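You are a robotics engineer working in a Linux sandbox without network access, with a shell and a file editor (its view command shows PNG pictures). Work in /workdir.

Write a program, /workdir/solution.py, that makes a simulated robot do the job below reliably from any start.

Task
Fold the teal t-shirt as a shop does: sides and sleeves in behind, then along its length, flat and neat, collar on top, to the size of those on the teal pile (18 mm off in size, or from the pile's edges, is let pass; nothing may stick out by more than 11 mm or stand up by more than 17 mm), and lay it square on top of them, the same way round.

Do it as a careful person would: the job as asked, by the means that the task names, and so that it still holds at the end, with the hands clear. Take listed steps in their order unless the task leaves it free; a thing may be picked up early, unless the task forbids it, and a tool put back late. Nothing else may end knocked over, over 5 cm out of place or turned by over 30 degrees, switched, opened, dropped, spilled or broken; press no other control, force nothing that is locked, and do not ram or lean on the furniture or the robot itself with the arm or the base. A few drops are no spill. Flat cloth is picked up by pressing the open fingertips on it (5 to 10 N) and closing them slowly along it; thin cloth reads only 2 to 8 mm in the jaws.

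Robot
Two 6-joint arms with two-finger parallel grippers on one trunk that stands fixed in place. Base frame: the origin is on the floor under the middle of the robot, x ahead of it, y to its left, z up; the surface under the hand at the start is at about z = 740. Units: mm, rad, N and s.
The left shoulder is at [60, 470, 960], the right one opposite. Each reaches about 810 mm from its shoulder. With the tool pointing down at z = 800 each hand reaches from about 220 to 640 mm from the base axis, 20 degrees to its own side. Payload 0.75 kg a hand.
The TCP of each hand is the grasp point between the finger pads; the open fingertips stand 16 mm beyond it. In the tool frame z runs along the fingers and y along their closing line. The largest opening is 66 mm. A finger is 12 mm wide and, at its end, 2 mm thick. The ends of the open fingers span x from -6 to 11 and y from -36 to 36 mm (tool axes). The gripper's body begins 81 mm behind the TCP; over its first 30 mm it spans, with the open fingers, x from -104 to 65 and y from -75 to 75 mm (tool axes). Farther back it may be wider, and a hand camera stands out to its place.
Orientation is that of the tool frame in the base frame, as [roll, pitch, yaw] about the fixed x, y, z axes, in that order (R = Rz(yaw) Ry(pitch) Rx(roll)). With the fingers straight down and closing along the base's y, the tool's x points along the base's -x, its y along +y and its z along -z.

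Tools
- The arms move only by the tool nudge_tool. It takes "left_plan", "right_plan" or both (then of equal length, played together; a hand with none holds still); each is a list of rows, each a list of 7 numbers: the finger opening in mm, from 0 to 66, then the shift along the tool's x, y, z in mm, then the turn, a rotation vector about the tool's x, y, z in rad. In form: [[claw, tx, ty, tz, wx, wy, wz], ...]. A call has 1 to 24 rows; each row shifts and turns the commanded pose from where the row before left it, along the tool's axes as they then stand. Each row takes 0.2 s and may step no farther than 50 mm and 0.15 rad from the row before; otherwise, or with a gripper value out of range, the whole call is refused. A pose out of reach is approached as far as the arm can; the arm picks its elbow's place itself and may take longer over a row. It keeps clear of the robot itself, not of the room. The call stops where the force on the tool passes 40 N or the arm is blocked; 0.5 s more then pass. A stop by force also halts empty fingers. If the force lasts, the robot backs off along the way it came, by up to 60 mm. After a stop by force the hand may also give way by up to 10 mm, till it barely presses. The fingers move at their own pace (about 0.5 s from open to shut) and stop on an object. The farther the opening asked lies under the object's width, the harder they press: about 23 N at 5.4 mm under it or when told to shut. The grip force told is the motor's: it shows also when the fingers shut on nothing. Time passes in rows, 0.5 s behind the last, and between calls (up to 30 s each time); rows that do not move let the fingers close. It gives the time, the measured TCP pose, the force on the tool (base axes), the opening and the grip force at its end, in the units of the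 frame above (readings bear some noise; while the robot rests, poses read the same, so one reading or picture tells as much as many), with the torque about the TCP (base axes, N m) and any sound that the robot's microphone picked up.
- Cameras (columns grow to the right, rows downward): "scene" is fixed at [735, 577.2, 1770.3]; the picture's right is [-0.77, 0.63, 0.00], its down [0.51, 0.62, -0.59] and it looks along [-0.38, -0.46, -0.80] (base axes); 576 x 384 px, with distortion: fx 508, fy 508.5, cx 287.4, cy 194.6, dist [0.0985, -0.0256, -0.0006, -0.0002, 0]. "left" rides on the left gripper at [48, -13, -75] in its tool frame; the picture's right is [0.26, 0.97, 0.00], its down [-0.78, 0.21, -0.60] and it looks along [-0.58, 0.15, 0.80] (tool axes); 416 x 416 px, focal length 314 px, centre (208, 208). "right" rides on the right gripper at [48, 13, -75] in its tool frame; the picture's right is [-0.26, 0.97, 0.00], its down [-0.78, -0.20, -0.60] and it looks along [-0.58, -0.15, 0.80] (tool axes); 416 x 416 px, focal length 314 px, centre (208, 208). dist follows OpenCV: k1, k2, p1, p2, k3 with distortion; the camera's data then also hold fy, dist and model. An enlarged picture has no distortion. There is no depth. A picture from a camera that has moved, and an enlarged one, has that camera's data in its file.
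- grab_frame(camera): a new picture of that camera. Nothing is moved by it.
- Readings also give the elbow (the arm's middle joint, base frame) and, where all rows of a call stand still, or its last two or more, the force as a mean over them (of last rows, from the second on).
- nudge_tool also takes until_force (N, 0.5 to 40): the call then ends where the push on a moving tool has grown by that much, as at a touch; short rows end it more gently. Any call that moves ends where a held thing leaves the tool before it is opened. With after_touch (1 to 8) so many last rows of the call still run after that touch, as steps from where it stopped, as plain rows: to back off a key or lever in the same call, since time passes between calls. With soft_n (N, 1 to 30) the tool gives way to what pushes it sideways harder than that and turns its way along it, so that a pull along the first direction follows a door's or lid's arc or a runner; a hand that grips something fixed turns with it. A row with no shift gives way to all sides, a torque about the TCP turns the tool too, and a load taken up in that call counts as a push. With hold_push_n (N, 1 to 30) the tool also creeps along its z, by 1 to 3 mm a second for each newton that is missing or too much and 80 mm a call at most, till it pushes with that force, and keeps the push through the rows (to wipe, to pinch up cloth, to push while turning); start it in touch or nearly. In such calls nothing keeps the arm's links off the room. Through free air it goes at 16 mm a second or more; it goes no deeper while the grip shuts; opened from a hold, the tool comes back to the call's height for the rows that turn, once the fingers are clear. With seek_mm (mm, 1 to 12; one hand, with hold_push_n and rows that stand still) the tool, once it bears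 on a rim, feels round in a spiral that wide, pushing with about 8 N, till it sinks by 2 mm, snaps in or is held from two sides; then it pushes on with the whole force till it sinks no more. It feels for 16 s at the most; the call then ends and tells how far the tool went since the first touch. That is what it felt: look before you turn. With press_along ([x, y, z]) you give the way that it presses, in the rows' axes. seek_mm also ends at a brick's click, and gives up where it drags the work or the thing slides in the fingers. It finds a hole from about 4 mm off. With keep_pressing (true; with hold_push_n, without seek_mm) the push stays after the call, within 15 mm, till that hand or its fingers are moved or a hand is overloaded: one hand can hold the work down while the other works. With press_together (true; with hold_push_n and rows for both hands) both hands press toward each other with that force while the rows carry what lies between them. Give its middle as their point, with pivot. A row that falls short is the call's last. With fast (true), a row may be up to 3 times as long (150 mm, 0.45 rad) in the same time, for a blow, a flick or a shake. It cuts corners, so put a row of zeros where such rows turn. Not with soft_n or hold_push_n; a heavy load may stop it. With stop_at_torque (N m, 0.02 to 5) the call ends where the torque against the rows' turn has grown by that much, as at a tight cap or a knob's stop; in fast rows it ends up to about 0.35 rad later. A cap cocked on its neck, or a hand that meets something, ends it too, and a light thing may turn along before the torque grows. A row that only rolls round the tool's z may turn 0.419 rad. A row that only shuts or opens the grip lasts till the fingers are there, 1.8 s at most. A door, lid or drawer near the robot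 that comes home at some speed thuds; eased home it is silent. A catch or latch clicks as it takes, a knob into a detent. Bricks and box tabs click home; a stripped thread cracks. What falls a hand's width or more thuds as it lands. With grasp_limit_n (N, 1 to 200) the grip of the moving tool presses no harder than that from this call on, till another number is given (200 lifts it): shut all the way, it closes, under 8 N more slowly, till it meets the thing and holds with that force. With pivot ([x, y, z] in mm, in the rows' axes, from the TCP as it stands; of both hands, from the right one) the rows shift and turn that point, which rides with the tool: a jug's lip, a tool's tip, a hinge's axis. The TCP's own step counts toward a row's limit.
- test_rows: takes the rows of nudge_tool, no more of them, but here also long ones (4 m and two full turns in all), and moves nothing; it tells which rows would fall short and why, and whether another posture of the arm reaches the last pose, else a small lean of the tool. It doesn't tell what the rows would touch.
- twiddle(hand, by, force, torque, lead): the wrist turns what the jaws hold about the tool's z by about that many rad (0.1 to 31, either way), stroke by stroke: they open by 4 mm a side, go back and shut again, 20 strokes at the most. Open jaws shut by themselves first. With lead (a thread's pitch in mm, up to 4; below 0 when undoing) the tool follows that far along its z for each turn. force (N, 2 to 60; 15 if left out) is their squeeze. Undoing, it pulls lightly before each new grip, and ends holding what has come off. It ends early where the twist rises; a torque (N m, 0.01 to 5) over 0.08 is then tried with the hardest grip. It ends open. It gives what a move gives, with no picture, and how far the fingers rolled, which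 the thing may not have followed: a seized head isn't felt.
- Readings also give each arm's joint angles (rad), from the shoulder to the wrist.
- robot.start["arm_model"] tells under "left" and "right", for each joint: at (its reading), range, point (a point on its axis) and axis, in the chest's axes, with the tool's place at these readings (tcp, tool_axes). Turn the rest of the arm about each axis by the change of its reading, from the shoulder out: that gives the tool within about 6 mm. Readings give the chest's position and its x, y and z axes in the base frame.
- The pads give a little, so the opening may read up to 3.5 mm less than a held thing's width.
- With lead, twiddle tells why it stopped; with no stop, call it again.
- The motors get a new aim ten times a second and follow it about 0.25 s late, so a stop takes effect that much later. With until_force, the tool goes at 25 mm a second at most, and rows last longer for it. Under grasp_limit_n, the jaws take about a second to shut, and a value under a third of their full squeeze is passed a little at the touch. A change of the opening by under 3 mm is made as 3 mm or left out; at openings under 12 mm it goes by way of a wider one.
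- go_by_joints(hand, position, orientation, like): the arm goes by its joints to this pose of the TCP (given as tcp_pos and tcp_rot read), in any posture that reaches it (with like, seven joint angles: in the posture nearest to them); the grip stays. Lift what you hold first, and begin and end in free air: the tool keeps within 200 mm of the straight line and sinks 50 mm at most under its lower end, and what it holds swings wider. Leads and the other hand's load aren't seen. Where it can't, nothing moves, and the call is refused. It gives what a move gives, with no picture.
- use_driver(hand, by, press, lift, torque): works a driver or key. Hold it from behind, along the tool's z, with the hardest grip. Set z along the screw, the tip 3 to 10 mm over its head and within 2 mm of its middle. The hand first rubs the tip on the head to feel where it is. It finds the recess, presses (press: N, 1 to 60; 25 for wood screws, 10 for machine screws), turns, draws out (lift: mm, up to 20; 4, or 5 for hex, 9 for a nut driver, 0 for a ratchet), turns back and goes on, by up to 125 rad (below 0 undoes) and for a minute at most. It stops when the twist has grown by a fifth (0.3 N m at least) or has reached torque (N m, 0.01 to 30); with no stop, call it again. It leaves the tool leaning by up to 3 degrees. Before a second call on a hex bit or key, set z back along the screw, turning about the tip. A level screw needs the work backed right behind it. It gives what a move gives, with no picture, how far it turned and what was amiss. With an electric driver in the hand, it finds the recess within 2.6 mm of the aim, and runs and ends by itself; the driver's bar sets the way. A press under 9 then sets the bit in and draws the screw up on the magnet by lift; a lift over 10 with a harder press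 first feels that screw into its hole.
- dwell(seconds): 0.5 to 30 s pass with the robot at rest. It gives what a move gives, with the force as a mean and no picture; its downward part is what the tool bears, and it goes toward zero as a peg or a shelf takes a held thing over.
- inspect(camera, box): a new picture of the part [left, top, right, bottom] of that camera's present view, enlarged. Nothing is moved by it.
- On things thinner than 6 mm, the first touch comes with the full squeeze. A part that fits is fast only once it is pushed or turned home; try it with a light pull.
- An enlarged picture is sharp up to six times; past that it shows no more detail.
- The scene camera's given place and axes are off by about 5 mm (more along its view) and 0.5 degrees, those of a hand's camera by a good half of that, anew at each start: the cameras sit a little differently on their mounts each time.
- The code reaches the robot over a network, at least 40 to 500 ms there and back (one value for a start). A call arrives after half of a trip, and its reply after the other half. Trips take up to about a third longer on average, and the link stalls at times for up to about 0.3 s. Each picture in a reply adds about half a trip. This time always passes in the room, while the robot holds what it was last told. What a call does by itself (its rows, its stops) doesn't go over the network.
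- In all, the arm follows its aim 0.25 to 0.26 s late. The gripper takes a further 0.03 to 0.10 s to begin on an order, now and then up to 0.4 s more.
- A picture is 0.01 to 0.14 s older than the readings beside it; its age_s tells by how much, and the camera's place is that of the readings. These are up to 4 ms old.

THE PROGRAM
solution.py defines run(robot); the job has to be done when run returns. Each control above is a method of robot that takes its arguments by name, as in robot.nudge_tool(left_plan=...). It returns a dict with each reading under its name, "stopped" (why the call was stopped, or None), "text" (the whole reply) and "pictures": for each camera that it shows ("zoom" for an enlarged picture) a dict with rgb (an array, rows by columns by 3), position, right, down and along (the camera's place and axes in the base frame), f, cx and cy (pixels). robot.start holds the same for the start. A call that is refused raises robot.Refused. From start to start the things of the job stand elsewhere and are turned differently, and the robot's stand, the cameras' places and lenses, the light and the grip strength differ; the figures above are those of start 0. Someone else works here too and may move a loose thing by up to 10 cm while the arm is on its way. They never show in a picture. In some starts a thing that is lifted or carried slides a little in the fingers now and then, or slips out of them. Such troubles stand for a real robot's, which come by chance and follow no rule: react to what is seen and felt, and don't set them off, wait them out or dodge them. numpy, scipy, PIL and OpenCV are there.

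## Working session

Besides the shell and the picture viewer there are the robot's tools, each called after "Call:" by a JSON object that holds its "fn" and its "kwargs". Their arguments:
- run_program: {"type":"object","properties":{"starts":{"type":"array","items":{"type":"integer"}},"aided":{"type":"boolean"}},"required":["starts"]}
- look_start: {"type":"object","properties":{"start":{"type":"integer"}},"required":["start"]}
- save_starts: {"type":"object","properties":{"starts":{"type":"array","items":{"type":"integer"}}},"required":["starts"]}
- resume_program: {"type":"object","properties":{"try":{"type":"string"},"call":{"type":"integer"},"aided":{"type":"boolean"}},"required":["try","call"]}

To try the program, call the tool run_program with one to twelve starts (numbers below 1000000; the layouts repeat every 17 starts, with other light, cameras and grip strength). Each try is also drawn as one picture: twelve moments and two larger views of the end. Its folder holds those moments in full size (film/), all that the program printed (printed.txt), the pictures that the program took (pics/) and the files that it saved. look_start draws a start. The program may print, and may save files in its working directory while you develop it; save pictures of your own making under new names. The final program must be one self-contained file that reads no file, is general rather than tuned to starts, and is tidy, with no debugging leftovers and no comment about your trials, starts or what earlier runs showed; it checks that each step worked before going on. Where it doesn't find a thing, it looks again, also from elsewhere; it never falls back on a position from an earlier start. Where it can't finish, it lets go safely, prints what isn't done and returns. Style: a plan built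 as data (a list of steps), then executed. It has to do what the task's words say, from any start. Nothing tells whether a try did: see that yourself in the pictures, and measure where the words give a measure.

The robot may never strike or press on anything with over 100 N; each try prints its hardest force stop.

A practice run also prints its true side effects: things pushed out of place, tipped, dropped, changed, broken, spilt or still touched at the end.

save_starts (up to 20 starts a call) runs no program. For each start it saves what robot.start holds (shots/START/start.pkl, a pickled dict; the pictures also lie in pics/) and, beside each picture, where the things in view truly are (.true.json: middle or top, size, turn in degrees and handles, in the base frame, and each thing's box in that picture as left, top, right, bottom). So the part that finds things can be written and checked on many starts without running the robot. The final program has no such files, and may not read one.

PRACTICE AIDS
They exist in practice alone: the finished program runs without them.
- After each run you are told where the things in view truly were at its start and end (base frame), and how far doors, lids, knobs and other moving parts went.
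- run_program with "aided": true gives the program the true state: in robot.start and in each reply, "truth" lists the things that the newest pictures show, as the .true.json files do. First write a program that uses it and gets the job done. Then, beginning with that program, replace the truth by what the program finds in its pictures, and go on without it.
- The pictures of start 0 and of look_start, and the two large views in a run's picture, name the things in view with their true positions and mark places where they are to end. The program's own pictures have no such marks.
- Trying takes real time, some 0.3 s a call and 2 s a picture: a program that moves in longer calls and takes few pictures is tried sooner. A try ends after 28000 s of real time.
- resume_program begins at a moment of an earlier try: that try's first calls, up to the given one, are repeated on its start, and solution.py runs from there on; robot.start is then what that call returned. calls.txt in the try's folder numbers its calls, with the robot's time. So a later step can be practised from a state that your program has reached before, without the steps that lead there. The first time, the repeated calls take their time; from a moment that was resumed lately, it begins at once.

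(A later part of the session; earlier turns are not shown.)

View /tmp/a.png

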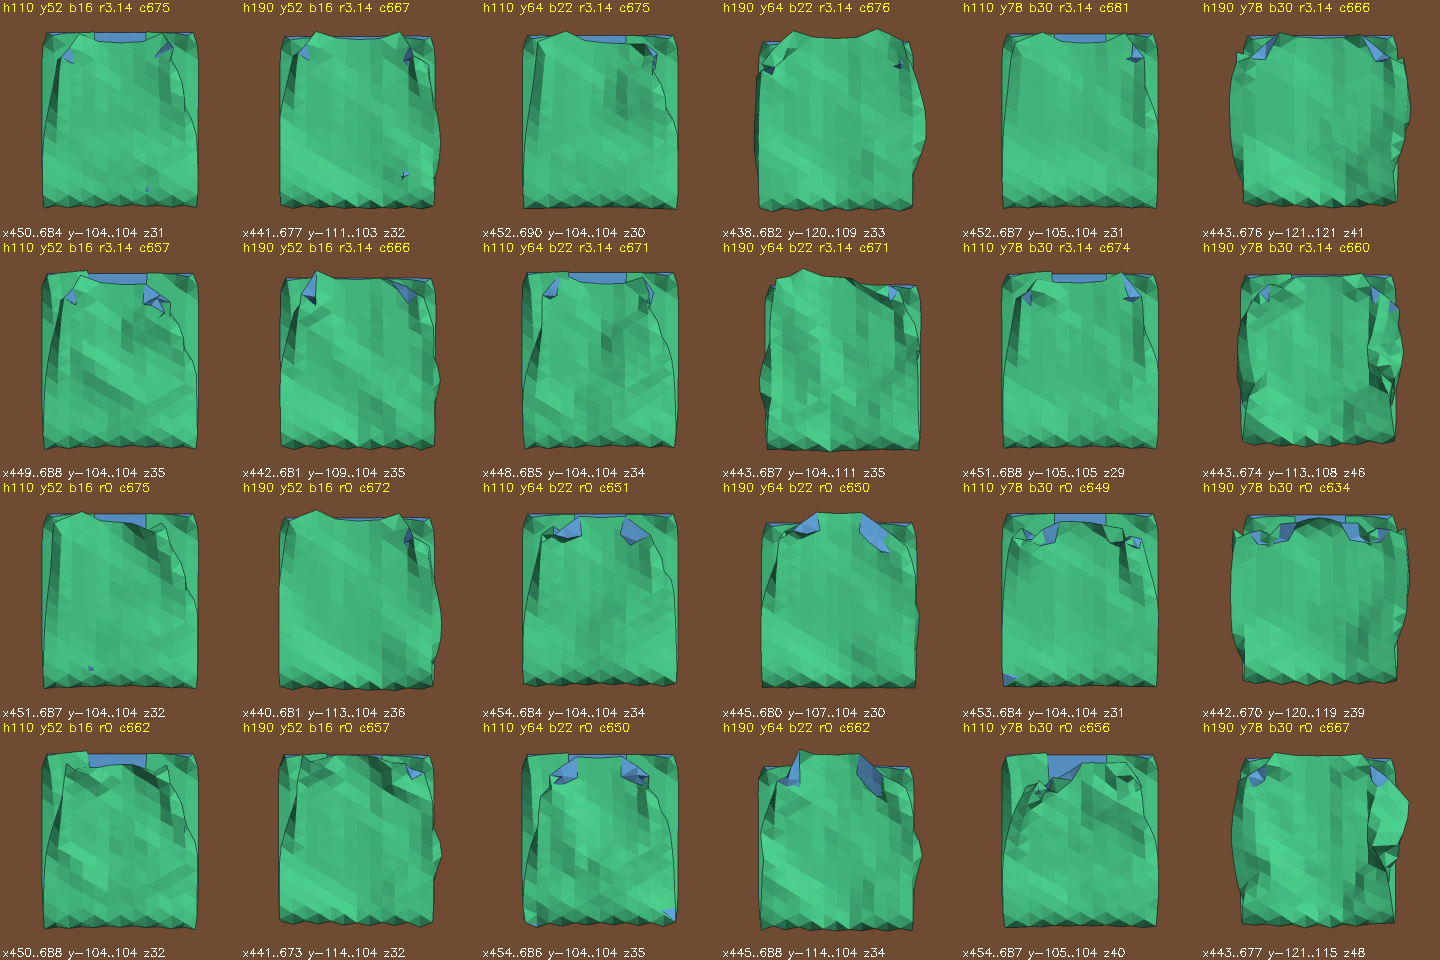

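```bash
cd /workdir; cat b.sh; wc -l d2/*.py; cat d2/a_kin.py d2/c_view.py d2/b_arms.py
```

```text
#!/bin/bash
cd /workdir; ./mk.sh d2/a_kin.py d2/c_view.py d2/b_arms.py d2/d_shape.py d2/dev.py d2/z_resume.py d2/f_help.py "$@"
  161 d2/a_kin.py
  107 d2/b_arms.py
  195 d2/c_view.py
   18 d2/d_shape.py
   53 d2/dev.py
  127 d2/e10.py
  102 d2/e11.py
  141 d2/e12.py
   43 d2/e5.py
   50 d2/e6.py
   31 d2/e7.py
  103 d2/e8.py
  123 d2/e9.py
   67 d2/f_help.py
   39 d2/g_pile.py
   88 d2/h_steps.py
   10 d2/x.py
    2 d2/z_resume.py
 1460 total
import numpy as np
import cv2
from scipy import ndimage, optimize
from scipy.spatial.transform import Rotation

HANDS = ('left', 'right')
UP = np.array([0., 0., 1.])
TABLE = 740.
SHOULDER = {'left': np.array([60., 470., 960.]), 'right': np.array([60., -470., 960.])}
UPPER_ARM, FOREARM, WRIST, BEND = 305.85, 300., 199.7, 0.196
LIMITS = np.array([[-2.95, 2.95], [-1.7, 1.2], [0.55, 3.], [-2.3, 2.3], [0.15, 2.1], [-2.9, 2.9]])
FINGERTIP, OPEN = 16., 66.
CAMERA = {'left': (np.array([48., -13., -75.]), np.array([[.26, .97, 0.], [-.78, .21, -.6], [-.58, .15, .8]]).T),
          'right': (np.array([48., 13., -75.]), np.array([[-.26, .97, 0.], [-.78, -.2, -.6], [-.58, -.15, .8]]).T)}


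def unit(v):
    v = np.asarray(v, float)
    return v / max(np.linalg.norm(v), 1e-9)


def way(angle):
    return np.array([np.cos(angle), np.sin(angle)])


def angle_of(v):
    return float(np.arctan2(v[1], v[0]))


def across(v):
    return np.array([-v[1], v[0]])


def wrap(angle):
    return (angle + np.pi) % (2 * np.pi) - np.pi


def turn(vector):
    return Rotation.from_rotvec(vector).as_matrix()


def at(xy, height):
    return np.array([xy[0], xy[1], TABLE + height])


def azimuth(hand, p):
    return angle_of(np.asarray(p[:2]) - SHOULDER[hand][:2])


def pose(p, lean=(0., 0.), yaw=0.):
    """A tool pose as six numbers: its place, the way its fingers lean from straight down, and its yaw."""
    return np.array([*p, *lean, yaw], float)


def axes(q):
    return turn([q[4], -q[3], 0.]) @ turn([0., 0., q[5]]) @ np.diag([-1., 1., -1.])


def pose_of(hand, p, rot):
    z = rot[:, 2]
    lean = unit(z[:2]) * np.arccos(np.clip(-z[2], -1, 1))
    y = turn([lean[1], -lean[0], 0.]).T @ rot[:, 1]
    ahead = azimuth(hand, p - WRIST * z)
    return pose(p, lean, ahead + wrap(angle_of(y) - np.pi / 2 - ahead))


def joints(hand, q):
    """The arm's joint angles at a pose, or None beyond its reach."""
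    rot = axes(q)
    w = q[:3] - rot[:, 2] * WRIST - SHOULDER[hand]
    d = np.linalg.norm(w)
    if not 60 < d < UPPER_ARM + FOREARM - 0.5:
        return None
    rise = np.arctan2(w[2], np.hypot(w[0], w[1]))
    upper = rise + np.arccos((UPPER_ARM ** 2 + d * d - FOREARM ** 2) / (2 * UPPER_ARM * d))
    fore = rise - np.arccos((FOREARM ** 2 + d * d - UPPER_ARM ** 2) / (2 * FOREARM * d))
    m = (turn([0., 0., angle_of(w)]) @ turn([0., -fore, 0.])).T @ rot @ np.array([[0, 0, -1.], [0, 1, 0], [1, 0, 0]])
    wrist = np.arctan2(m[1, 0], -m[2, 0]), np.arccos(np.clip(m[0, 0], -1, 1)), np.arctan2(m[0, 1], m[0, 2])
    return np.array([angle_of(w), np.pi / 2 - upper - BEND, upper + BEND - fore, *wrist])


def tool_at(shoulder, j):
    """The TCP's place and axes at these joint angles; takes one posture or many."""
    base, upper, fore = j[..., 0], j[..., 1] + BEND, j[..., 1] + j[..., 2] - np.pi / 2
    out = UPPER_ARM * np.sin(upper) + FOREARM * np.cos(fore)
    wrist = np.stack([out * np.cos(base), out * np.sin(base), UPPER_ARM * np.cos(upper) - FOREARM * np.sin(fore)], -1)
    rot = (Rotation.from_euler('ZY', np.stack([base, fore], -1)) * Rotation.from_euler('XYX', j[..., 3:])).as_matrix()
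    rot = rot @ np.array([[0, 0, 1.], [0, 1, 0], [-1, 0, 0]])
    return shoulder + wrist + WRIST * rot[..., 2], rot


def shifted(hand, q, offsets):
    """The pose that the tool has if the joints stand off by these angles."""
    j = joints(hand, q)
    if j is None:
        return q
    moved = pose_of(hand, *tool_at(SHOULDER[hand], j + offsets))
    moved[5] = q[5] + wrap(moved[5] - q[5])
    return moved


def reaches(hand, q):
    j = joints(hand, q)
    return j is not None and np.minimum(j - LIMITS[:, 0], LIMITS[:, 1] - j).min() > 0


def spare(hand, q):
    """The least angle that any joint has to spare at a pose; below zero out of reach."""
    j = joints(hand, q)
    return -9. if j is None else np.minimum(j - LIMITS[:, 0], LIMITS[:, 1] - j).min()


def leaning_out(hand, xy, posed):
    """The first pose that the arm reaches as the lean that is added to it grows outward."""
    outward, best = way(azimuth(hand, xy)), None
    for extra in np.arange(0., 2.2, 0.02):
        q = posed(extra * outward)
        j = joints(hand, q)
        if j is not None and j[1] < LIMITS[1, 1] and j[2] > LIMITS[2, 0] and j[4] < LIMITS[4, 1]:
            return q
    return posed(0. * outward)


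def within_reach(hand, q):
    """The pose, leaning outward as far as the arm needs to get there."""
    return leaning_out(hand, q, lambda extra: pose(q[:3], q[3:5] + extra, q[5]))


def fingers_at(hand, xy, height, yaw, lean=(0., 0.)):
    """The pose with the fingertips at this place, leaning outward as far as the arm needs."""
    def posed(extra):
        q = pose(at(xy, height), lean + extra, yaw)
        return q - pose(FINGERTIP * axes(q)[:, 2])
    return leaning_out(hand, xy, posed)


def looking(hand, eye, target, down):
    """The pose that puts a hand's camera at eye, looking at target, with the picture's bottom toward down."""
    along = unit(np.asarray(target, float) - eye)
    down = np.append(down, 0.)
    down = unit(down - along * (down @ along))
    u, _, v = np.linalg.svd(CAMERA[hand][1])
    rot = np.column_stack([np.cross(down, along), down, along]) @ (u @ v).T
    return pose_of(hand, np.asarray(eye, float) - rot @ CAMERA[hand][0], rot)


def pinch_pose(hand, xy, line, height=0., yaw_near=None, lean_along=None):
    """Fingertips level at xy, closing across line, leaning along it as little as reach allows."""
    ahead = azimuth(hand, xy)
    near = ahead if yaw_near is None else yaw_near
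    yaws = sorted((ahead + wrap(angle_of(line) + k * np.pi - ahead) for k in (0, 1)), key=lambda a: abs(a - near))
    for tilt in np.arange(0., 0.9, 0.05):
        for yaw in yaws:
            for lean in (tilt, -tilt) if tilt < 0.56 else (tilt,):
                q = pose(at(xy, height), way(yaw) * lean, yaw)
                q[:3] -= FINGERTIP * axes(q)[:, 2]
                if reaches(hand, q + pose([0, 0, 60])) and reaches(hand, q + pose([0, 0, -15])):
                    return q
    return None


CELL = 2.
CORNER = np.array([100., -900.])
MAP_SHAPE = (420, 760)
FINGER_OUTLINES = ([(0, 95), (126, 92), (126, 156), (0, 382)], [(308, 141), (416, 204), (416, 416), (328, 416), (285, 190)])
TABLE_TINT = np.array([0.35, -0.4])


def place_of(cells):
    return CORNER + CELL * np.asarray(cells, float)


def cell_of(xy):
    return (np.asarray(xy, float) - CORNER) / CELL


MAP = place_of(np.moveaxis(np.indices(MAP_SHAPE), 0, -1)).astype(np.float32)


def disc(radius):
    size = 2 * int(round(radius / CELL)) + 1
    return cv2.getStructuringElement(cv2.MORPH_ELLIPSE, (size, size))


def grown(mask, radius):
    return cv2.dilate(mask.astype(np.uint8), disc(radius)) > 0


def shrunk(mask, radius):
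    return cv2.erode(mask.astype(np.uint8), disc(radius), borderValue=0) > 0


def blurred(image, sigma, mask=None):
    if mask is None:
        return cv2.GaussianBlur(image.astype(np.float32), (0, 0), sigma)
    return blurred(image * mask, sigma) / (blurred(mask, sigma) + 1e-4)


class View:
    """A picture of a hand's camera, with its colours as red and blue against green, and its light."""

    def __init__(self, hand, picture, q):
        self.hand, self.joints, self.read_tcp = hand, joints(hand, q), q[:3]
        self.eye = np.array(picture['position'], float)
        self.rot = np.column_stack([picture[k] for k in ('right', 'down', 'along')]).astype(float)
        self.mount = axes(q).T @ (self.eye - q[:3]), axes(q).T @ self.rot
        self.focal, self.centre = float(picture['f']), np.array([picture['cx'], picture['cy']], float) - 0.5
        self.rgb = np.asarray(picture['rgb'])  # DEV
        clear = np.ones(picture['rgb'].shape[:2], np.uint8)
        for outline in FINGER_OUTLINES:
            cv2.fillPoly(clear, [np.array(outline, np.int32)], 0)
        self.clear = clear if hand == 'left' else clear[:, ::-1].copy()
        logs = np.log(blurred(np.asarray(picture['rgb']), 0.7) + 4)
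        self.colours = np.dstack([logs[..., 0] - logs[..., 1], logs[..., 2] - logs[..., 1], logs[..., 1]])
        brown = (self.clear > 0) & (np.abs(self.colours[..., :2] - TABLE_TINT).max(2) < 0.17) & (logs[..., 1] > 3.9)
        if brown.mean() > 0.08:
            self.colours[..., :2] -= (np.median(self.colours[brown, :2], axis=0) - TABLE_TINT).astype(np.float32)

    def pixels(self, xy, height=0.):
        d = (xy - self.eye[:2]).astype(np.float32) @ self.rot[:2].astype(np.float32)
        d += ((TABLE + height - self.eye[2]) * self.rot[2]).astype(np.float32)
        return np.where(d[..., 2:] > 1, d[..., :2] / np.maximum(d[..., 2:], 1) * self.focal + self.centre, -9).astype(np.float32)

    def rays(self, xy):
        pixels = self.pixels(xy)
        return np.column_stack([(pixels - self.centre) / self.focal, np.ones(len(pixels))])

    def from_above(self, height=0.):
        """Red, blue and light as maps of the plane at that height, and where the maps are filled."""
        pixels = self.pixels(MAP, height)
        colours = cv2.remap(self.colours, pixels, None, cv2.INTER_LINEAR, borderMode=cv2.BORDER_REPLICATE)
        steep = np.linalg.norm(MAP - self.eye[:2].astype(np.float32), axis=2) < 1.5 * (self.eye[2] - TABLE - height)
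        return (*cv2.split(colours), (cv2.remap(self.clear, pixels, None, cv2.INTER_NEAREST) > 0) & steep)


def is_table(red, blue):
    return (np.abs(red - TABLE_TINT[0]) < 0.13) & (np.abs(blue - TABLE_TINT[1]) < 0.2)


def is_card(red, blue, light):
    return (red < -0.05) & (blue > -0.06) & (light > 4.2)


def is_teal(red, blue):
    return (red < 0.05) & (blue < -0.1 - 0.4 * np.maximum(red + 0.15, 0)) & (blue > -0.6)


def marks_of(view):
    """Scratches on the table and creases in flat card as a map, and the cells where they stand out."""
    red, blue, light, seen = view.from_above()
    fine = light - 3.2 - cv2.medianBlur(np.clip(light * 100 - 320, 0, 255).astype(np.uint8), 11).astype(np.float32) / 100
    marks = np.zeros(MAP_SHAPE, np.float32)
    for flat, sign in ((is_table(red, blue), 1), (is_card(red, blue, light), -1)):
        flat = shrunk(grown(flat & seen, 4), 12)
        if flat.sum() > 500:
            relief = (fine - blurred(fine, 5, flat)) * sign
            marks += np.clip(relief / (1.48 * np.median(np.abs(relief[flat]))) - 1, 0, 7) * flat
    strength = cv2.cornerMinEigenVal(marks, 5)
    cells = np.argwhere((strength == cv2.dilate(strength, disc(14))) & (strength > 0.15))
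    return marks, cells[np.argsort(-strength[tuple(cells.T)])[:50]], seen


def matches(a, b, reach, half=12):
    """Pairs of places on the maps of two views that show the same marks."""
    span, found = half + int(reach / CELL), []
    wide_a, wide_b = np.pad(a[0], span), np.pad(b[0], span)
    for i, j in a[1][b[2][tuple(a[1].T)]]:
        patch = wide_a[i + span - half:i + span + half + 1, j + span - half:j + span + half + 1]
        window = wide_b[i:i + 2 * span + 1, j:j + 2 * span + 1]
        energy = cv2.boxFilter(window ** 2, -1, patch.shape, normalize=False)[half:-half, half:-half]
        score = cv2.matchTemplate(window, patch, cv2.TM_CCORR) / np.sqrt((energy + 20) * ((patch ** 2).sum() + 20))
        u, v = np.unravel_index(score.argmax(), score.shape)
        if score[u, v] > 0.5 and 0 < min(u, v) and max(u, v) < len(score) - 1:
            peak = [(s[0] - s[2]) / (2 * (s[0] - 2 * s[1] + s[2]) - 1e-9) for s in (score[u - 1:u + 2, v], score[u, v - 1:v + 2])]
            found.append([i, j, i + u + peak[0] + half - span, j + v + peak[1] + half - span])
    found = np.array(found, np.float32).reshape(-1, 2, 2)
    if len(found) >= 5:
        fit, good = cv2.estimateAffine2D(found[:, 0].copy(), found[:, 1].copy(), ransacReprojThreshold=2.2)
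        if fit is not None and good.sum() >= 5 and np.abs(fit[:, :2] - np.eye(2)).max() < 0.25:
            return place_of(found[good[:, 0] > 0])
    return found[:0]


class Calibration:
    """Each arm's joint offsets and camera mount, found from marks that several views have in common."""
    SPREAD = np.array([*np.radians([1., .6, .6, 3., 2., 2., .3, .3, .3]), 2., 2., 2.])

    def __init__(self):
        self.values = np.zeros((2, 12))

    def offsets(self, hand):
        return (self.values[HANDS.index(hand)] * self.SPREAD)[:6]

    def cameras(self, views, values):
        own = values[[HANDS.index(v.hand) for v in views]] * self.SPREAD
        tcp, rot = tool_at(np.array([SHOULDER[v.hand] for v in views]), np.array([v.joints for v in views]) + own[:, :6])
        eye = tcp + np.einsum('nij,nj->ni', rot, np.array([v.mount[0] for v in views]) + own[:, 9:])
        return tcp, eye, rot @ turn(own[:, 6:9]) @ np.array([v.mount[1] for v in views])

    def correct(self, views):
        for view, _, eye, rot in zip(views, *self.cameras(views, self.values)):
            view.eye, view.rot = eye, rot

    def fit(self, views, reach):
        """Refines the values and returns, for each hand, how many marks agree with them."""
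        marks, owners, rays = [marks_of(v) for v in views], [], []
        for a in range(len(views)):
            for b in range(a):
                found = matches(marks[a], marks[b], reach)
                owners += [(a, b)] * len(found)
                rays += list(zip(views[a].rays(found[:, 0]), views[b].rays(found[:, 1])))
        if not owners:
            return dict.fromkeys(HANDS, 0)
        owners, rays, read = np.array(owners), np.array(rays), np.array([v.read_tcp for v in views])

        def misfit(values, loose):
            tcp, eye, rot = self.cameras(views, values.reshape(2, 12))
            ray, eye = np.einsum('nkij,nkj->nki', rot[owners], rays), eye[owners]
            hit = eye[..., :2] + ray[..., :2] * (TABLE + 0.5 - eye[..., 2:]) / ray[..., 2:]
            gap = hit[:, 0] - hit[:, 1]
            gap = gap / np.sqrt(1 + np.linalg.norm(gap, axis=1, keepdims=True) / loose) / loose ** 0.5
            return np.concatenate([gap.ravel(), values, (tcp - read).ravel() / 15])

        for loose in (6., 1.):
            result = optimize.least_squares(misfit, self.values.ravel(), args=(loose,), loss='soft_l1', max_nfev=12)
            self.values = result.x.reshape(2, 12)
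        self.correct(views)
        agree = np.linalg.norm(result.fun[:2 * len(owners)].reshape(-1, 2), axis=1) < 1.3
        log('  calib', len(owners), agree.sum(), np.degrees(self.offsets('left')).round(1), np.degrees(self.offsets('right')).round(1))  # DEV
        return {h: int(np.isin(owners[agree], [k for k, v in enumerate(views) if v.hand == h]).any(1).sum()) for h in HANDS}


class Map:
    """What several views show of the plane at one height, each place taken from the steepest view."""

    def __init__(self, views, height=0.):
        self.red, self.blue, self.light, weights = (np.zeros(MAP_SHAPE, np.float32) for _ in range(4))
        for view in views:
            red, blue, light, seen = view.from_above(height)
            off = np.linalg.norm(MAP - view.eye[:2].astype(np.float32), axis=2)
            weight = seen / (off + 0.35 * (view.eye[2] - TABLE))
            better = weight > weights
            for ours, new in ((self.red, red), (self.blue, blue), (self.light, light), (weights, weight)):
                ours[better] = new[better]
        self.seen = weights > 0
        self.teal = grown(shrunk(self.seen & is_teal(self.red, self.blue) & (self.light < 5.45), 4), 4)
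        self.cloth = ndimage.binary_fill_holes(shrunk(grown(self.teal, 6), 6))

    def pieces(self, least=6000.):
        """The masks of the separate pieces of cloth, the largest first."""
        count, labels, stats, _ = cv2.connectedComponentsWithStats(self.cloth.astype(np.uint8))
        order = sorted(range(1, count), key=lambda k: -stats[k, 4])
        pieces = [labels == k for k in order if stats[k, 4] * CELL ** 2 > least]
        return [piece for piece in pieces if np.median(self.red[piece]) < -0.12]


CLOSING = ((0, 1), (0, 1), (0.2, 1), (0.55, 0.7), (0.9, 0.35), (1, 0))


class Trouble(Exception):
    """A step did not have its effect."""


def twist(a, b):
    return 20 * Rotation.from_matrix(axes(a).T @ axes(a + (b - a) / 20)).magnitude()


def apart(a, b):
    return np.linalg.norm((a - b)[:3]) + 200 * Rotation.from_matrix(axes(a).T @ axes(b)).magnitude()


class Arms:
    """Moves the hands along true poses in the base frame, and looks through their cameras."""

    def __init__(self, robot):
        self.robot, self.reading, self.calibration = robot, robot.start, Calibration()
        self.command = {h: self.read(h) for h in HANDS}
        self.gap = {h: OPEN if self.reading[h + '_finger_gap'] > 15 else 0. for h in HANDS}

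    def read(self, hand):
        rot = Rotation.from_euler('xyz', self.reading[hand + '_tcp_rot']).as_matrix()
        return pose_of(hand, np.array(self.reading[hand + '_tcp_pos'], float), rot)

    def where(self, hand):
        return shifted(hand, self.read(hand), self.calibration.offsets(hand))

    def aim(self, hand, rise=0.):
        return shifted(hand, self.command[hand], self.calibration.offsets(hand)) + pose([0, 0, rise])

    def command_for(self, hand, q):
        return shifted(hand, within_reach(hand, q), -self.calibration.offsets(hand))

    def holds(self, hand):
        return self.gap[hand] == 0 and 0.5 < self.reading[hand + '_finger_gap'] < 20

    def view(self, hand):
        view = View(hand, self.robot.grab_frame(camera=hand)['pictures'][hand], self.read(hand))
        self.calibration.correct([view])
        lag = (self.read(hand) - self.command[hand])[:3]
        self.command[hand][:3] += lag - np.clip(lag, -10, 10)
        keep_view(view)  # DEV
        return view

    def play(self, tracks, **options):
        """Plays equally long lists of (commanded pose, gap), one for each hand named."""
        count, done, short = len(next(iter(tracks.values()))), 0, 0
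        while done < count:
            size, plans = min(24, count - done), {}
            for hand, track in tracks.items():
                before, rows = self.command[hand], []
                for q, gap in track[done:done + size]:
                    rot = axes(before)
                    rows.append([float(v) for v in (gap, *(rot.T @ (q - before)[:3]),
                                                    *Rotation.from_matrix(rot.T @ axes(q)).as_rotvec())])
                    before = q
                plans[hand + '_plan'] = rows
            self.reading = self.robot.nudge_tool(**plans, **options)
            off = [max(apart(self.read(h), track[done + k][0]) for h, track in tracks.items()) for k in range(size)]
            last = size - 1 if off[-1] < 60 else int(np.argmin(off))
            for hand, track in tracks.items():
                self.command[hand], self.gap[hand] = track[done + last][0].copy(), track[done + last][1]
            note_move(self, tracks, off[-1])  # DEV
            short += off[-1] >= 60
            if self.reading['stopped'] or short > 2:
                self.command.update({h: self.read(h) for h in tracks})
                raise Trouble(self.reading['stopped'] or 'a hand fell short of its aim')
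            done += last + 1

    def move(self, step=45., gaps=None, rest=0, **paths):
        """Takes the hands together through lists of poses; the fingers go to gaps as they set off."""
        gaps = {h: (gaps or {}).get(h, self.gap[h]) for h in paths}
        paths = {h: [self.aim(h)] + list(np.atleast_2d(p)) for h, p in paths.items()}
        tracks = {h: [(self.command[h], gaps[h])] for h in paths}
        for leg in range(len(next(iter(paths.values()))) - 1):
            ends = {h: (p[leg], p[leg + 1]) for h, p in paths.items()}
            count = 1 + int(max(max(np.linalg.norm((b - a)[:3]) / step, twist(a, b) / 0.125) for a, b in ends.values()))
            for k in range(1, count + 1):
                pairs = {h: (tracks[h][-1][0], self.command_for(h, a + (b - a) * k / count)) for h, (a, b) in ends.items()}
                parts = 1 + int(max(max(np.linalg.norm((b - a)[:3]) / 49, twist(a, b) / 0.142) for a, b in pairs.values()))
                for hand, (a, b) in pairs.items():
                    tracks[hand] += [(a + (b - a) * i / parts, gaps[hand]) for i in range(1, parts + 1)]
        self.play({h: track[1:] + track[-1:] * rest for h, track in tracks.items()})

    def settle(self, **goals):
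        """Makes up for what the soft joints leave between the hands and their goals."""
        self.move(**{h: self.aim(h) + pose(np.clip((q - self.where(h))[:3], -20, 20)) for h, q in goals.items()})

    def pinch(self, width, push=7., creep=None, **poses):
        """Presses the open fingertips on the cloth under the poses and closes them along it."""
        self.move(gaps=dict.fromkeys(poses, width), **{h: [q + pose([0, 0, 75]), q + pose([0, 0, 16])] for h, q in poses.items()})
        goals = {h: self.command[h] + (q - self.where(h)) * [1, 1, 1, 0, 0, 0] + pose([0, 0, 3]) for h, q in poses.items()}
        down = unit(sum(axes(goal).T @ -UP for goal in goals.values()))
        try:
            drift = {h: pose([*(creep or {}).get(h, (0, 0)), 0]) for h in poses}
            self.play({h: [(goal + drift[h] * gone, width * share) for gone, share in CLOSING] for h, goal in goals.items()},
                      hold_push_n=push, press_along=[float(v) for v in down])
        except Trouble:
            log('   RECLOSE')  # DEV
            self.play({h: [(self.command[h] - pose([0, 0, 10]), 0.)] * 3 for h in goals})
        for hand in poses:
            self.command[hand][2] = self.read(hand)[2] - 10
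            log('   pinch miss', (self.where(hand) - poses[hand]).round(2))  # DEV
```

```bash
cd /workdir; cat d2/d_shape.py d2/dev.py d2/z_resume.py d2/f_help.py d2/g_pile.py
```

```text
def outline_of(mask):
    contours = cv2.findContours(mask.astype(np.uint8), cv2.RETR_EXTERNAL, cv2.CHAIN_APPROX_NONE)[0]
    return place_of(max(contours, key=len)[:, 0, ::-1])


def middle_of(mask):
    return MAP[mask].mean(0).astype(float)


def tip_of(mask, toward):
    """Where the cloth reaches farthest that way, and the way that it points there."""
    outline = outline_of(mask)
    reach = outline @ toward
    tip = outline[reach > reach.max() - 3].mean(0)
    near = MAP[mask & (np.linalg.norm(MAP - tip.astype(np.float32), axis=2) < 45)]
    return tip, unit(tip - near.mean(0))


import pickle, time
def log(*a):
    with open('log.txt','a') as f: print(*a,file=f)
CENTRES=[(481,137),(368,-62),(354,35),(353,-45),(352,-45),(439,-117),(393,-25),(523,88),(456,96),(423,118),(534,77),(432,64),(552,118),(475,42),(473,42),(490,-160),(544,92)]
BOX=[(433,480),(333,380),(333,480),(333,380),(333,380),(383,330),(383,330),(433,530),(433,430),(433,480),(433,530),(433,480),(433,480),(383,430),(383,430),(433,280),(433,480)]
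def layout(t): return int(np.argmin(np.linalg.norm(np.array(CENTRES)-t['centre'][:2],axis=1)))
MEM={}; RESUME=[]
def restore(a):
    r=a.robot.start
    if r['time_s']<1: return False
    st=min(RESUME,key=lambda e:np.abs(np.array(e['pos'])-[r[h+'_tcp_pos'] for h in HANDS]).sum()+abs(e['t']-r['time_s']))
    log('RESTORE',st['t'],r['time_s'],st['pos'],[r[h+'_tcp_pos'] for h in HANDS])
    a.calibration.values=np.array(st['cal']); MEM.update(st['mem'])
    if st.get('cmd'): a.command={h:np.array(v) for h,v in st['cmd'].items()}; a.gap=dict(st['gap'])
    return True
def note_move(s,tracks,off):
    r=s.reading
    with open('states.pkl','ab') as f: pickle.dump(dict(t=r['time_s'],pos=[list(r[h+'_tcp_pos']) for h in HANDS],cal=s.calibration.values.tolist(),cmd={h:v.tolist() for h,v in s.command.items()},gap=dict(s.gap),mem=MEM),f)
    log(' t',r['time_s'],r['stopped'] or '','SHORT' if off>=60 else '',*[f"| {h[0]} {s.where(h)[:3].round(0)} {s.where(h)[3:].round(2)} err {(s.read(h)-s.command[h])[:3].round(0)} F {r[h+'_ft_force']} gap {r[h+'_finger_gap']}" for h in tracks])
    if off>=60 or r['stopped']: log('   TEXT',r['text'][:420].replace(chr(10),' / '))
KEPT=[]
def keep_view(v):
    KEPT.append({k:x for k,x in v.__dict__.items() if k not in ('colours','clear')})
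    with open('views.pkl','ab') as f: pickle.dump(KEPT[-1],f)
    log('  view',len(KEPT)-1,v.hand)
def shirt_of(r):
    for t in r.get('truth') or []:
        if t['name']=='teal t-shirt': return t
def tell(robot,cams=('scene','left','right')):
    for c in cams:
        t=shirt_of(robot.grab_frame(camera=c))
        if t:
            log('  TRUTH',{k:t[k] for k in t if k not in ('name','box','handles')}); return t
def slabs(robot,cams=('right',)):
    for c in cams:
        for t in robot.grab_frame(camera=c).get('truth') or []:
            if t['name']=='folded teal t-shirt': log('  SLAB',{k:t[k] for k in t if k not in ('name','box','handles')})
def draw(views,name=None,height=0.,pts=(),polys=(),box=None,zoom=1):
    out=np.zeros(MAP_SHAPE+(3,),'u1'); W=np.zeros(MAP_SHAPE)
    for v in views:
        seen=v.from_above(height)[3]; w=seen/(np.linalg.norm(MAP-v.eye[:2],axis=2)+0.35*(v.eye[2]-TABLE))
        im=cv2.remap(np.ascontiguousarray(v.rgb),v.pixels(MAP,height),None,cv2.INTER_LINEAR); b=w>W; out[b]=im[b]; W[b]=w[b]
    out=cv2.resize(out,None,fx=zoom,fy=zoom,interpolation=cv2.INTER_CUBIC)
    c=lambda p:tuple(int(round((t+.5)*zoom-.5)) for t in cell_of(p[:2])[::-1])
    for x in range(200,900,100):
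        for y in range(-800,600,100): cv2.circle(out,c((x,y)),1 if y and x!=400 else 2,(255,255,0),-1)
    for k,p in enumerate(pts): cv2.circle(out,c(p),3,[(255,0,0),(255,0,255),(0,0,255),(255,255,255)][k%4],1)
    for k,P in enumerate(polys): cv2.polylines(out,[np.array([c(p) for p in P],'i4')],True,[(255,0,0),(255,0,255),(0,0,255)][k%3],1)
    if box is not None:
        (i0,j0),(i1,j1)=(np.clip(cell_of(b),0,None).astype(int)*zoom for b in (box[:2],box[2:])); out=out[i0:i1,j0:j1]
    out=np.ascontiguousarray(out[::-1,::-1])
    if name: cv2.imwrite(name,out[...,::-1])
    return out
import base64,zlib
RESUME+=pickle.loads(zlib.decompress(base64.b64decode(b'eJx9kw1MU1cUx0spouEzU3A4Ra3EItlgkyVjQb0vsHgi7RigBrMNOj5eW2YLWF6ZKGAx42t7FCxPpihjqBiJjuLmQiboLSy48eHsPoRsMxktbhPBgiDDCXO7fUWmRnfy8t5575z7z7n/97t60cFENwEfSVxwARfMujAcUDvN/CfWNTsrhyMFcgGlazhMohYozeG5xFgf7gjaWZ7hX8CcskDhCFJO51VomnVNS1E/0DEL2KXu10ViQNeDNhw3HNkLeHi9aOVnO1MBzU49f8lwaz2gcYFpRe6OQECTUT0+/VYl4JGB918PzRkA/Ptzt9GJO18B6pQsEta5aQF/f+iCoXBpPOm5GdVd9msJ4FtJp7coJ3r5wdCX3mb5yKp1gAdHNyZId/sB+vGX7dMti0MAW/TtsvAv0gH96XV/VLhHBnjoxSS5Uvku4E6/xunCLWcBXa6N/vm72WTAZa8kfGA7fxrwjbisTbvsHoCnX80qqJg4D7hr96Q+OUDM71STzjl8FKlpBcM5nWm3xl2biSfGDTfWhWyqJs4c6Ni27BsE6ERd1bqVkzGA7fU1vhVhIWSSXLWsz+RBs27aDKXqgULfVnvF1+eIt6LEkMg6D6Kg2EcJ32EANZY+Q0WONwMaLaEX/X0yEPBU29bg8pEFtI51VaZkO4ZReQEVp+d/hspnPiV1Da3hh3WRcVIBK8rOUNMc65+p02TnhcrTsrR0qEanZjJStNqUPI71lGvptKzMHEarS2O4ao514zs51j0z3dlSTWSKuWiXVK6US+CCpS5SYTGnWsa6pTN52bRjiVARwZWXOauurMsGLjY2NuYfEvxNKmC41PJoXzIdVRiup8hz8KxJb+bIZ1WAarlDXRX4sPZa0t3QUGS58fkYstg/vNKt7MCO7hJOp3PsXAiUei3P42Mwt/AeAJUjmEuMbzppdZbnEDdvn4c5po/E5cdgxoPezW+0bXYnMC83vSS76bC/pea9CMkUAacs32CRFQAe2GuPY1otgGbUht7NnjsAf9uwsDDQug1w/5VP9i2URALqaLQteTvCSpbnz9YcpJ8FZKr0PaXMDCW4JeOL4qImfjD8g8W/d1X9McC2Pkn/qYJ7gMYoy+jYX5mAm3qTio+FBQD+Q7l4YngmH/DMfp28cnwIkL1LPD74GzlXA2fqK70jegCbrxauZppyAVUF1a6QKEhy0Zb4lnXNPcAd+VHGSdGhp8DM3L1fvNrYA5T2wP6PO02vEWfiL3za6nESsFF8xPiyrpmcw0t7cnpvvwBo6u5Q6WDt+KMwM6NVPp6VPxFvAyVLPvI0EIUEk01+zR/w0bCS5qPKPkAjIee6gmZ3ETta4+6kWtsehnnjfzCjJ8Cs8pN6zaH8ZGTWPAqhSvJUBN0V+Q4EBer+ov9BUEa620ptFaIAO+oKqOlua786jyAd+i+pHlX9')))
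OVER=[((340,215,1260),(340,100),1.57),((450,215,1230),(610,100),1.57)]
SURVEY=[((300,250,1250),(450,200),-2.4),((330,300,1150),(480,250),0),((450,250,1050),(500,300),0),((330,520,1200),(480,560),0),
        ((400,500,1250),(450,520),1.7),((330,330,1250),(480,200),1.57)]+OVER
SIDE={'left':1,'right':-1}; OTHER={'left':'right','right':'left'}
def look(hand,eye,target,down=1.57):
    return looking(hand,np.array(eye,float),at(target,0),way(down*SIDE[hand]))
def sweep(a,poses,dy=0):
    views=[]
    for eye,target,down in poses:
        a.move(gaps=dict(left=OPEN,right=OPEN),**{h:look(h,np.array(eye)*[1,s,1]+[0,dy,0],np.array(target)*[1,s]+[0,dy],down) for h,s in SIDE.items()})
        views+=[a.view(h) for h in HANDS]
    return views
def survey(a):
    views=sweep(a,SURVEY)
    for reach in (70,16): log(a.calibration.fit(views,reach))
    return views
def hp(hand,p,yaw=None,tilt=0.4):
    az=azimuth(hand,p); return pose(p,way(az)*tilt,az if yaw is None else yaw)
def path(*ps): return {h:[p[h] for p in ps] for h in ps[0]}
def grip(hand,xy,ridge,yaw_near=None,height=0.):
    for off in (0,.25,-.25,.5,-.5,.8,-.8,1.2,-1.2):
        q=pinch_pose(hand,xy,way(angle_of(ridge)+off),height,yaw_near=yaw_near)
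        if q is not None: break
    log('TAKE',hand,xy.round(),ridge.round(2),off)
    if q is None: raise Trouble('out of reach')
    return q
def leaning(hand,xy,yaw,lean,height=0.):
    q=pose(at(xy,height),way(yaw)*lean,yaw); q[:3]-=FINGERTIP*axes(q)[:,2]; log('TAKE',hand,xy.round(),yaw,lean); return q
def grab(a,hand,xy,ridge,width=44.,yaw_near=None):
    a.pinch(width,**{hand:grip(hand,xy,ridge,yaw_near)})
    if not a.holds(hand): log('EMPTY')
    return xy
def take(a,hand,tip,out,depth,width=44.): return grab(a,hand,tip-out*depth,out,width)
def shirt_in(views,near):
    m=Map(views); return min(m.pieces(),key=lambda p:np.linalg.norm(MAP[p]-near,axis=1).min())
def corners(robot):
    t=tell(robot,('scene','left','right')); return [np.array(c[:2]) for c in t['own_corners']+[t['neck']]]
BX=np.array([170,-340,770,340])
def overview(a,name,robot,order=1,dy=0):
    views=sweep(a,OVER[::order],dy); c=corners(robot); draw(views,name,zoom=2,box=BX+[0,dy,0,dy],pts=c); return views,c
def release(a,hands=HANDS,gap=44.,shift=None):
    sh={h:pose([*(shift or {}).get(h,(0,0)),0]) for h in hands}
    a.play({h:[(a.command_for(h,a.aim(h)+sh[h]*k/3),gap*k/3) for k in (1,2,3,3)] for h in hands})
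    a.move(**{h:[a.aim(h,40),a.aim(h,125)] for h in hands})
def rect(mask):
    c,size,ang=cv2.minAreaRect(outline_of(mask).astype('f4')); u=way(np.radians(ang))
    if size[0]<size[1]: u=across(u)
    return np.array(c),u,max(size),min(size)
def pile_of(views):
    m=Map(views,36.); p=min(m.pieces(),key=lambda p:middle_of(p)[1]); c,u,l,w=rect(p); pr=p&~m.teal
    if pr.any() and (middle_of(pr)-c)@u>0: u=-u
    log('PILE',c.round(),u.round(2),l,w); return c,u
def side_line(mask,O,u,s,lo,hi):
    P=outline_of(mask)-O; pu,pv=P@u,P@across(u)*s
    U=np.arange(lo,hi,8.); E=np.array([pv[np.abs(pu-x)<4].max() if (np.abs(pu-x)<4).any() else np.nan for x in U]); k=~np.isnan(E)
    return U[k],E[k]*s
def frame_of(mask):
    c=middle_of(mask); u=np.array([1.,0.])
    for _ in range(3):
        O=c+u*np.percentile((MAP[mask]-c)@u,1)
        F=[np.polyfit(*side_line(mask,O,u,s,70,270),1) for s in (1,-1)]; f=(F[0]+F[1])/2
        c=O+u*170+across(u)*np.polyval(f,170); u=way(angle_of(u)+np.arctan(f[0]))
    return c-u*170,u,np.polyval(F[0]-F[1],170)
def ends_on(mask,p,d):
    P=MAP[mask]-p; t=(P@d)[np.abs(P@across(d))<6]; return p+d*np.percentile(t,0.3),p+d*np.percentile(t,99.7)
def above(hand,xy,z=1270.):
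    d=way(azimuth(hand,xy)); return looking(hand,np.array([*xy,z]),at(xy+d*165,0),-d)
HALF=np.array([120.,107.]); GYRE=88.
def spin(v,a): return np.stack([v[...,0]*np.cos(a)-v[...,1]*np.sin(a),v[...,0]*np.sin(a)+v[...,1]*np.cos(a)],-1)
def slid(state,heading,bend,travel):
    """The pile's place and angle after it went that far along an arc."""
    w=bend*travel; chord=travel*np.sinc(w/2/np.pi); d=state[2]+heading+w/2
    return np.stack([state[0]+chord*np.cos(d),state[1]+chord*np.sin(d),state[2]+w],-1)
def pusher(state,face,spot,back,height,lean,flip=0):
    n=way(state[2]+face*np.pi/2); xy=state[:2]-n*(HALF[face%2]+8+back)+across(n)*spot
    az=azimuth('right',xy); yaw=angle_of(n); yaw+=flip*np.pi
    return xy,height,az+wrap(yaw-az),n*lean
def best_push(state,goal,weights,lean):
    skew,share,travel=np.meshgrid(np.linspace(-.5,.5,21),np.linspace(-1,1,31),np.arange(6.,480,4),indexing='ij'); options=[]
    for face in range(4):
        spot=share*(HALF[1-face%2]-48); bend=(-HALF[face%2]*np.sin(skew)-spot*np.cos(skew))/GYRE**2
        end=slid(state,face*np.pi/2+skew,bend,travel); off=end-goal; off[...,:2]=spin(off[...,:2],-goal[2])
        cost=np.linalg.norm(off*weights,axis=-1)+6*np.abs(skew); k=np.unravel_index(cost.argmin(),cost.shape)
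        states=slid(state,face*np.pi/2+skew[k],bend[k],np.linspace(0,travel[k],2+int(travel[k]/25)))
        if all(np.linalg.norm(pusher(s,face,spot[k],30,0,0)[0]-SHOULDER['right'][:2])<640 for s in states[[0,-1]]): options.append((cost[k],face,spot[k],states))
    return min(options,key=lambda o:o[0])
def see_pile(a,robot,near,height=36.,name=None):
    a.move(gaps=dict(right=OPEN),right=above('right',near[:2])); v=a.view('right'); slabs(robot)
    m=Map([v],height); p=min(m.pieces(20000),key=lambda p:np.linalg.norm(middle_of(p)-near[:2])); c,u,l,w=rect(p)
    ang=near[2]+(angle_of(u)-near[2]+np.pi/4)%(np.pi/2)-np.pi/4; log('PILE',c.round(),round(ang,3),l,w)
    if name: draw([v],name,height,zoom=2,box=np.array([*(near[:2]-200),*(near[:2]+200)]))
    return np.array([*c,ang]),max(l,w)
def slide(a,robot,state,goal,weights,lean,height,tag,tries=3,tol=16):
    for n in range(tries):
        off=state-goal; off[:2]=spin(off[:2],-goal[2]); err=np.linalg.norm(off*weights); cost,face,spot,states=best_push(state,goal,weights,lean)
        log('PUSH',state.round(2),goal.round(2),round(err),'->',round(cost),face,spot,states[-1].round(2))
        if err<tol or cost>err-5: break
        q=lambda s,back,h,flip=0:fingers_at('right',*pusher(s,face,spot,back,h,lean,flip))
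        if max(abs(joints('right',q(s,28,11))[5]) for s in states)>2.6: q=lambda s,back,h:fingers_at('right',*pusher(s,face,spot,back,h,lean,1))
        first=q(state,28,11); a.move(right=[q(state,40,170),q(state,28,22)]); a.settle(right=first)
        qs=np.array([q(s,0,11) for s in states]); qs[:,5]=first[5]+wrap(qs[:,5]-first[5]); qs[:,2]+=a.aim('right')[2]-first[2]
        a.move(step=26,right=qs); a.settle(right=qs[-1]-pose([0,0,qs[-1][2]-first[2]]))
        n_=way(states[-1][2]+face*np.pi/2); a.move(right=[a.aim('right',4)-pose([*n_*30,0]),a.aim('right',130)-pose([*n_*40,0])])
        state,size=see_pile(a,robot,states[-1],height,f'{tag}{n}.png')
        if size>275: log('MERGED'); state=states[-1]; break
    return state
```

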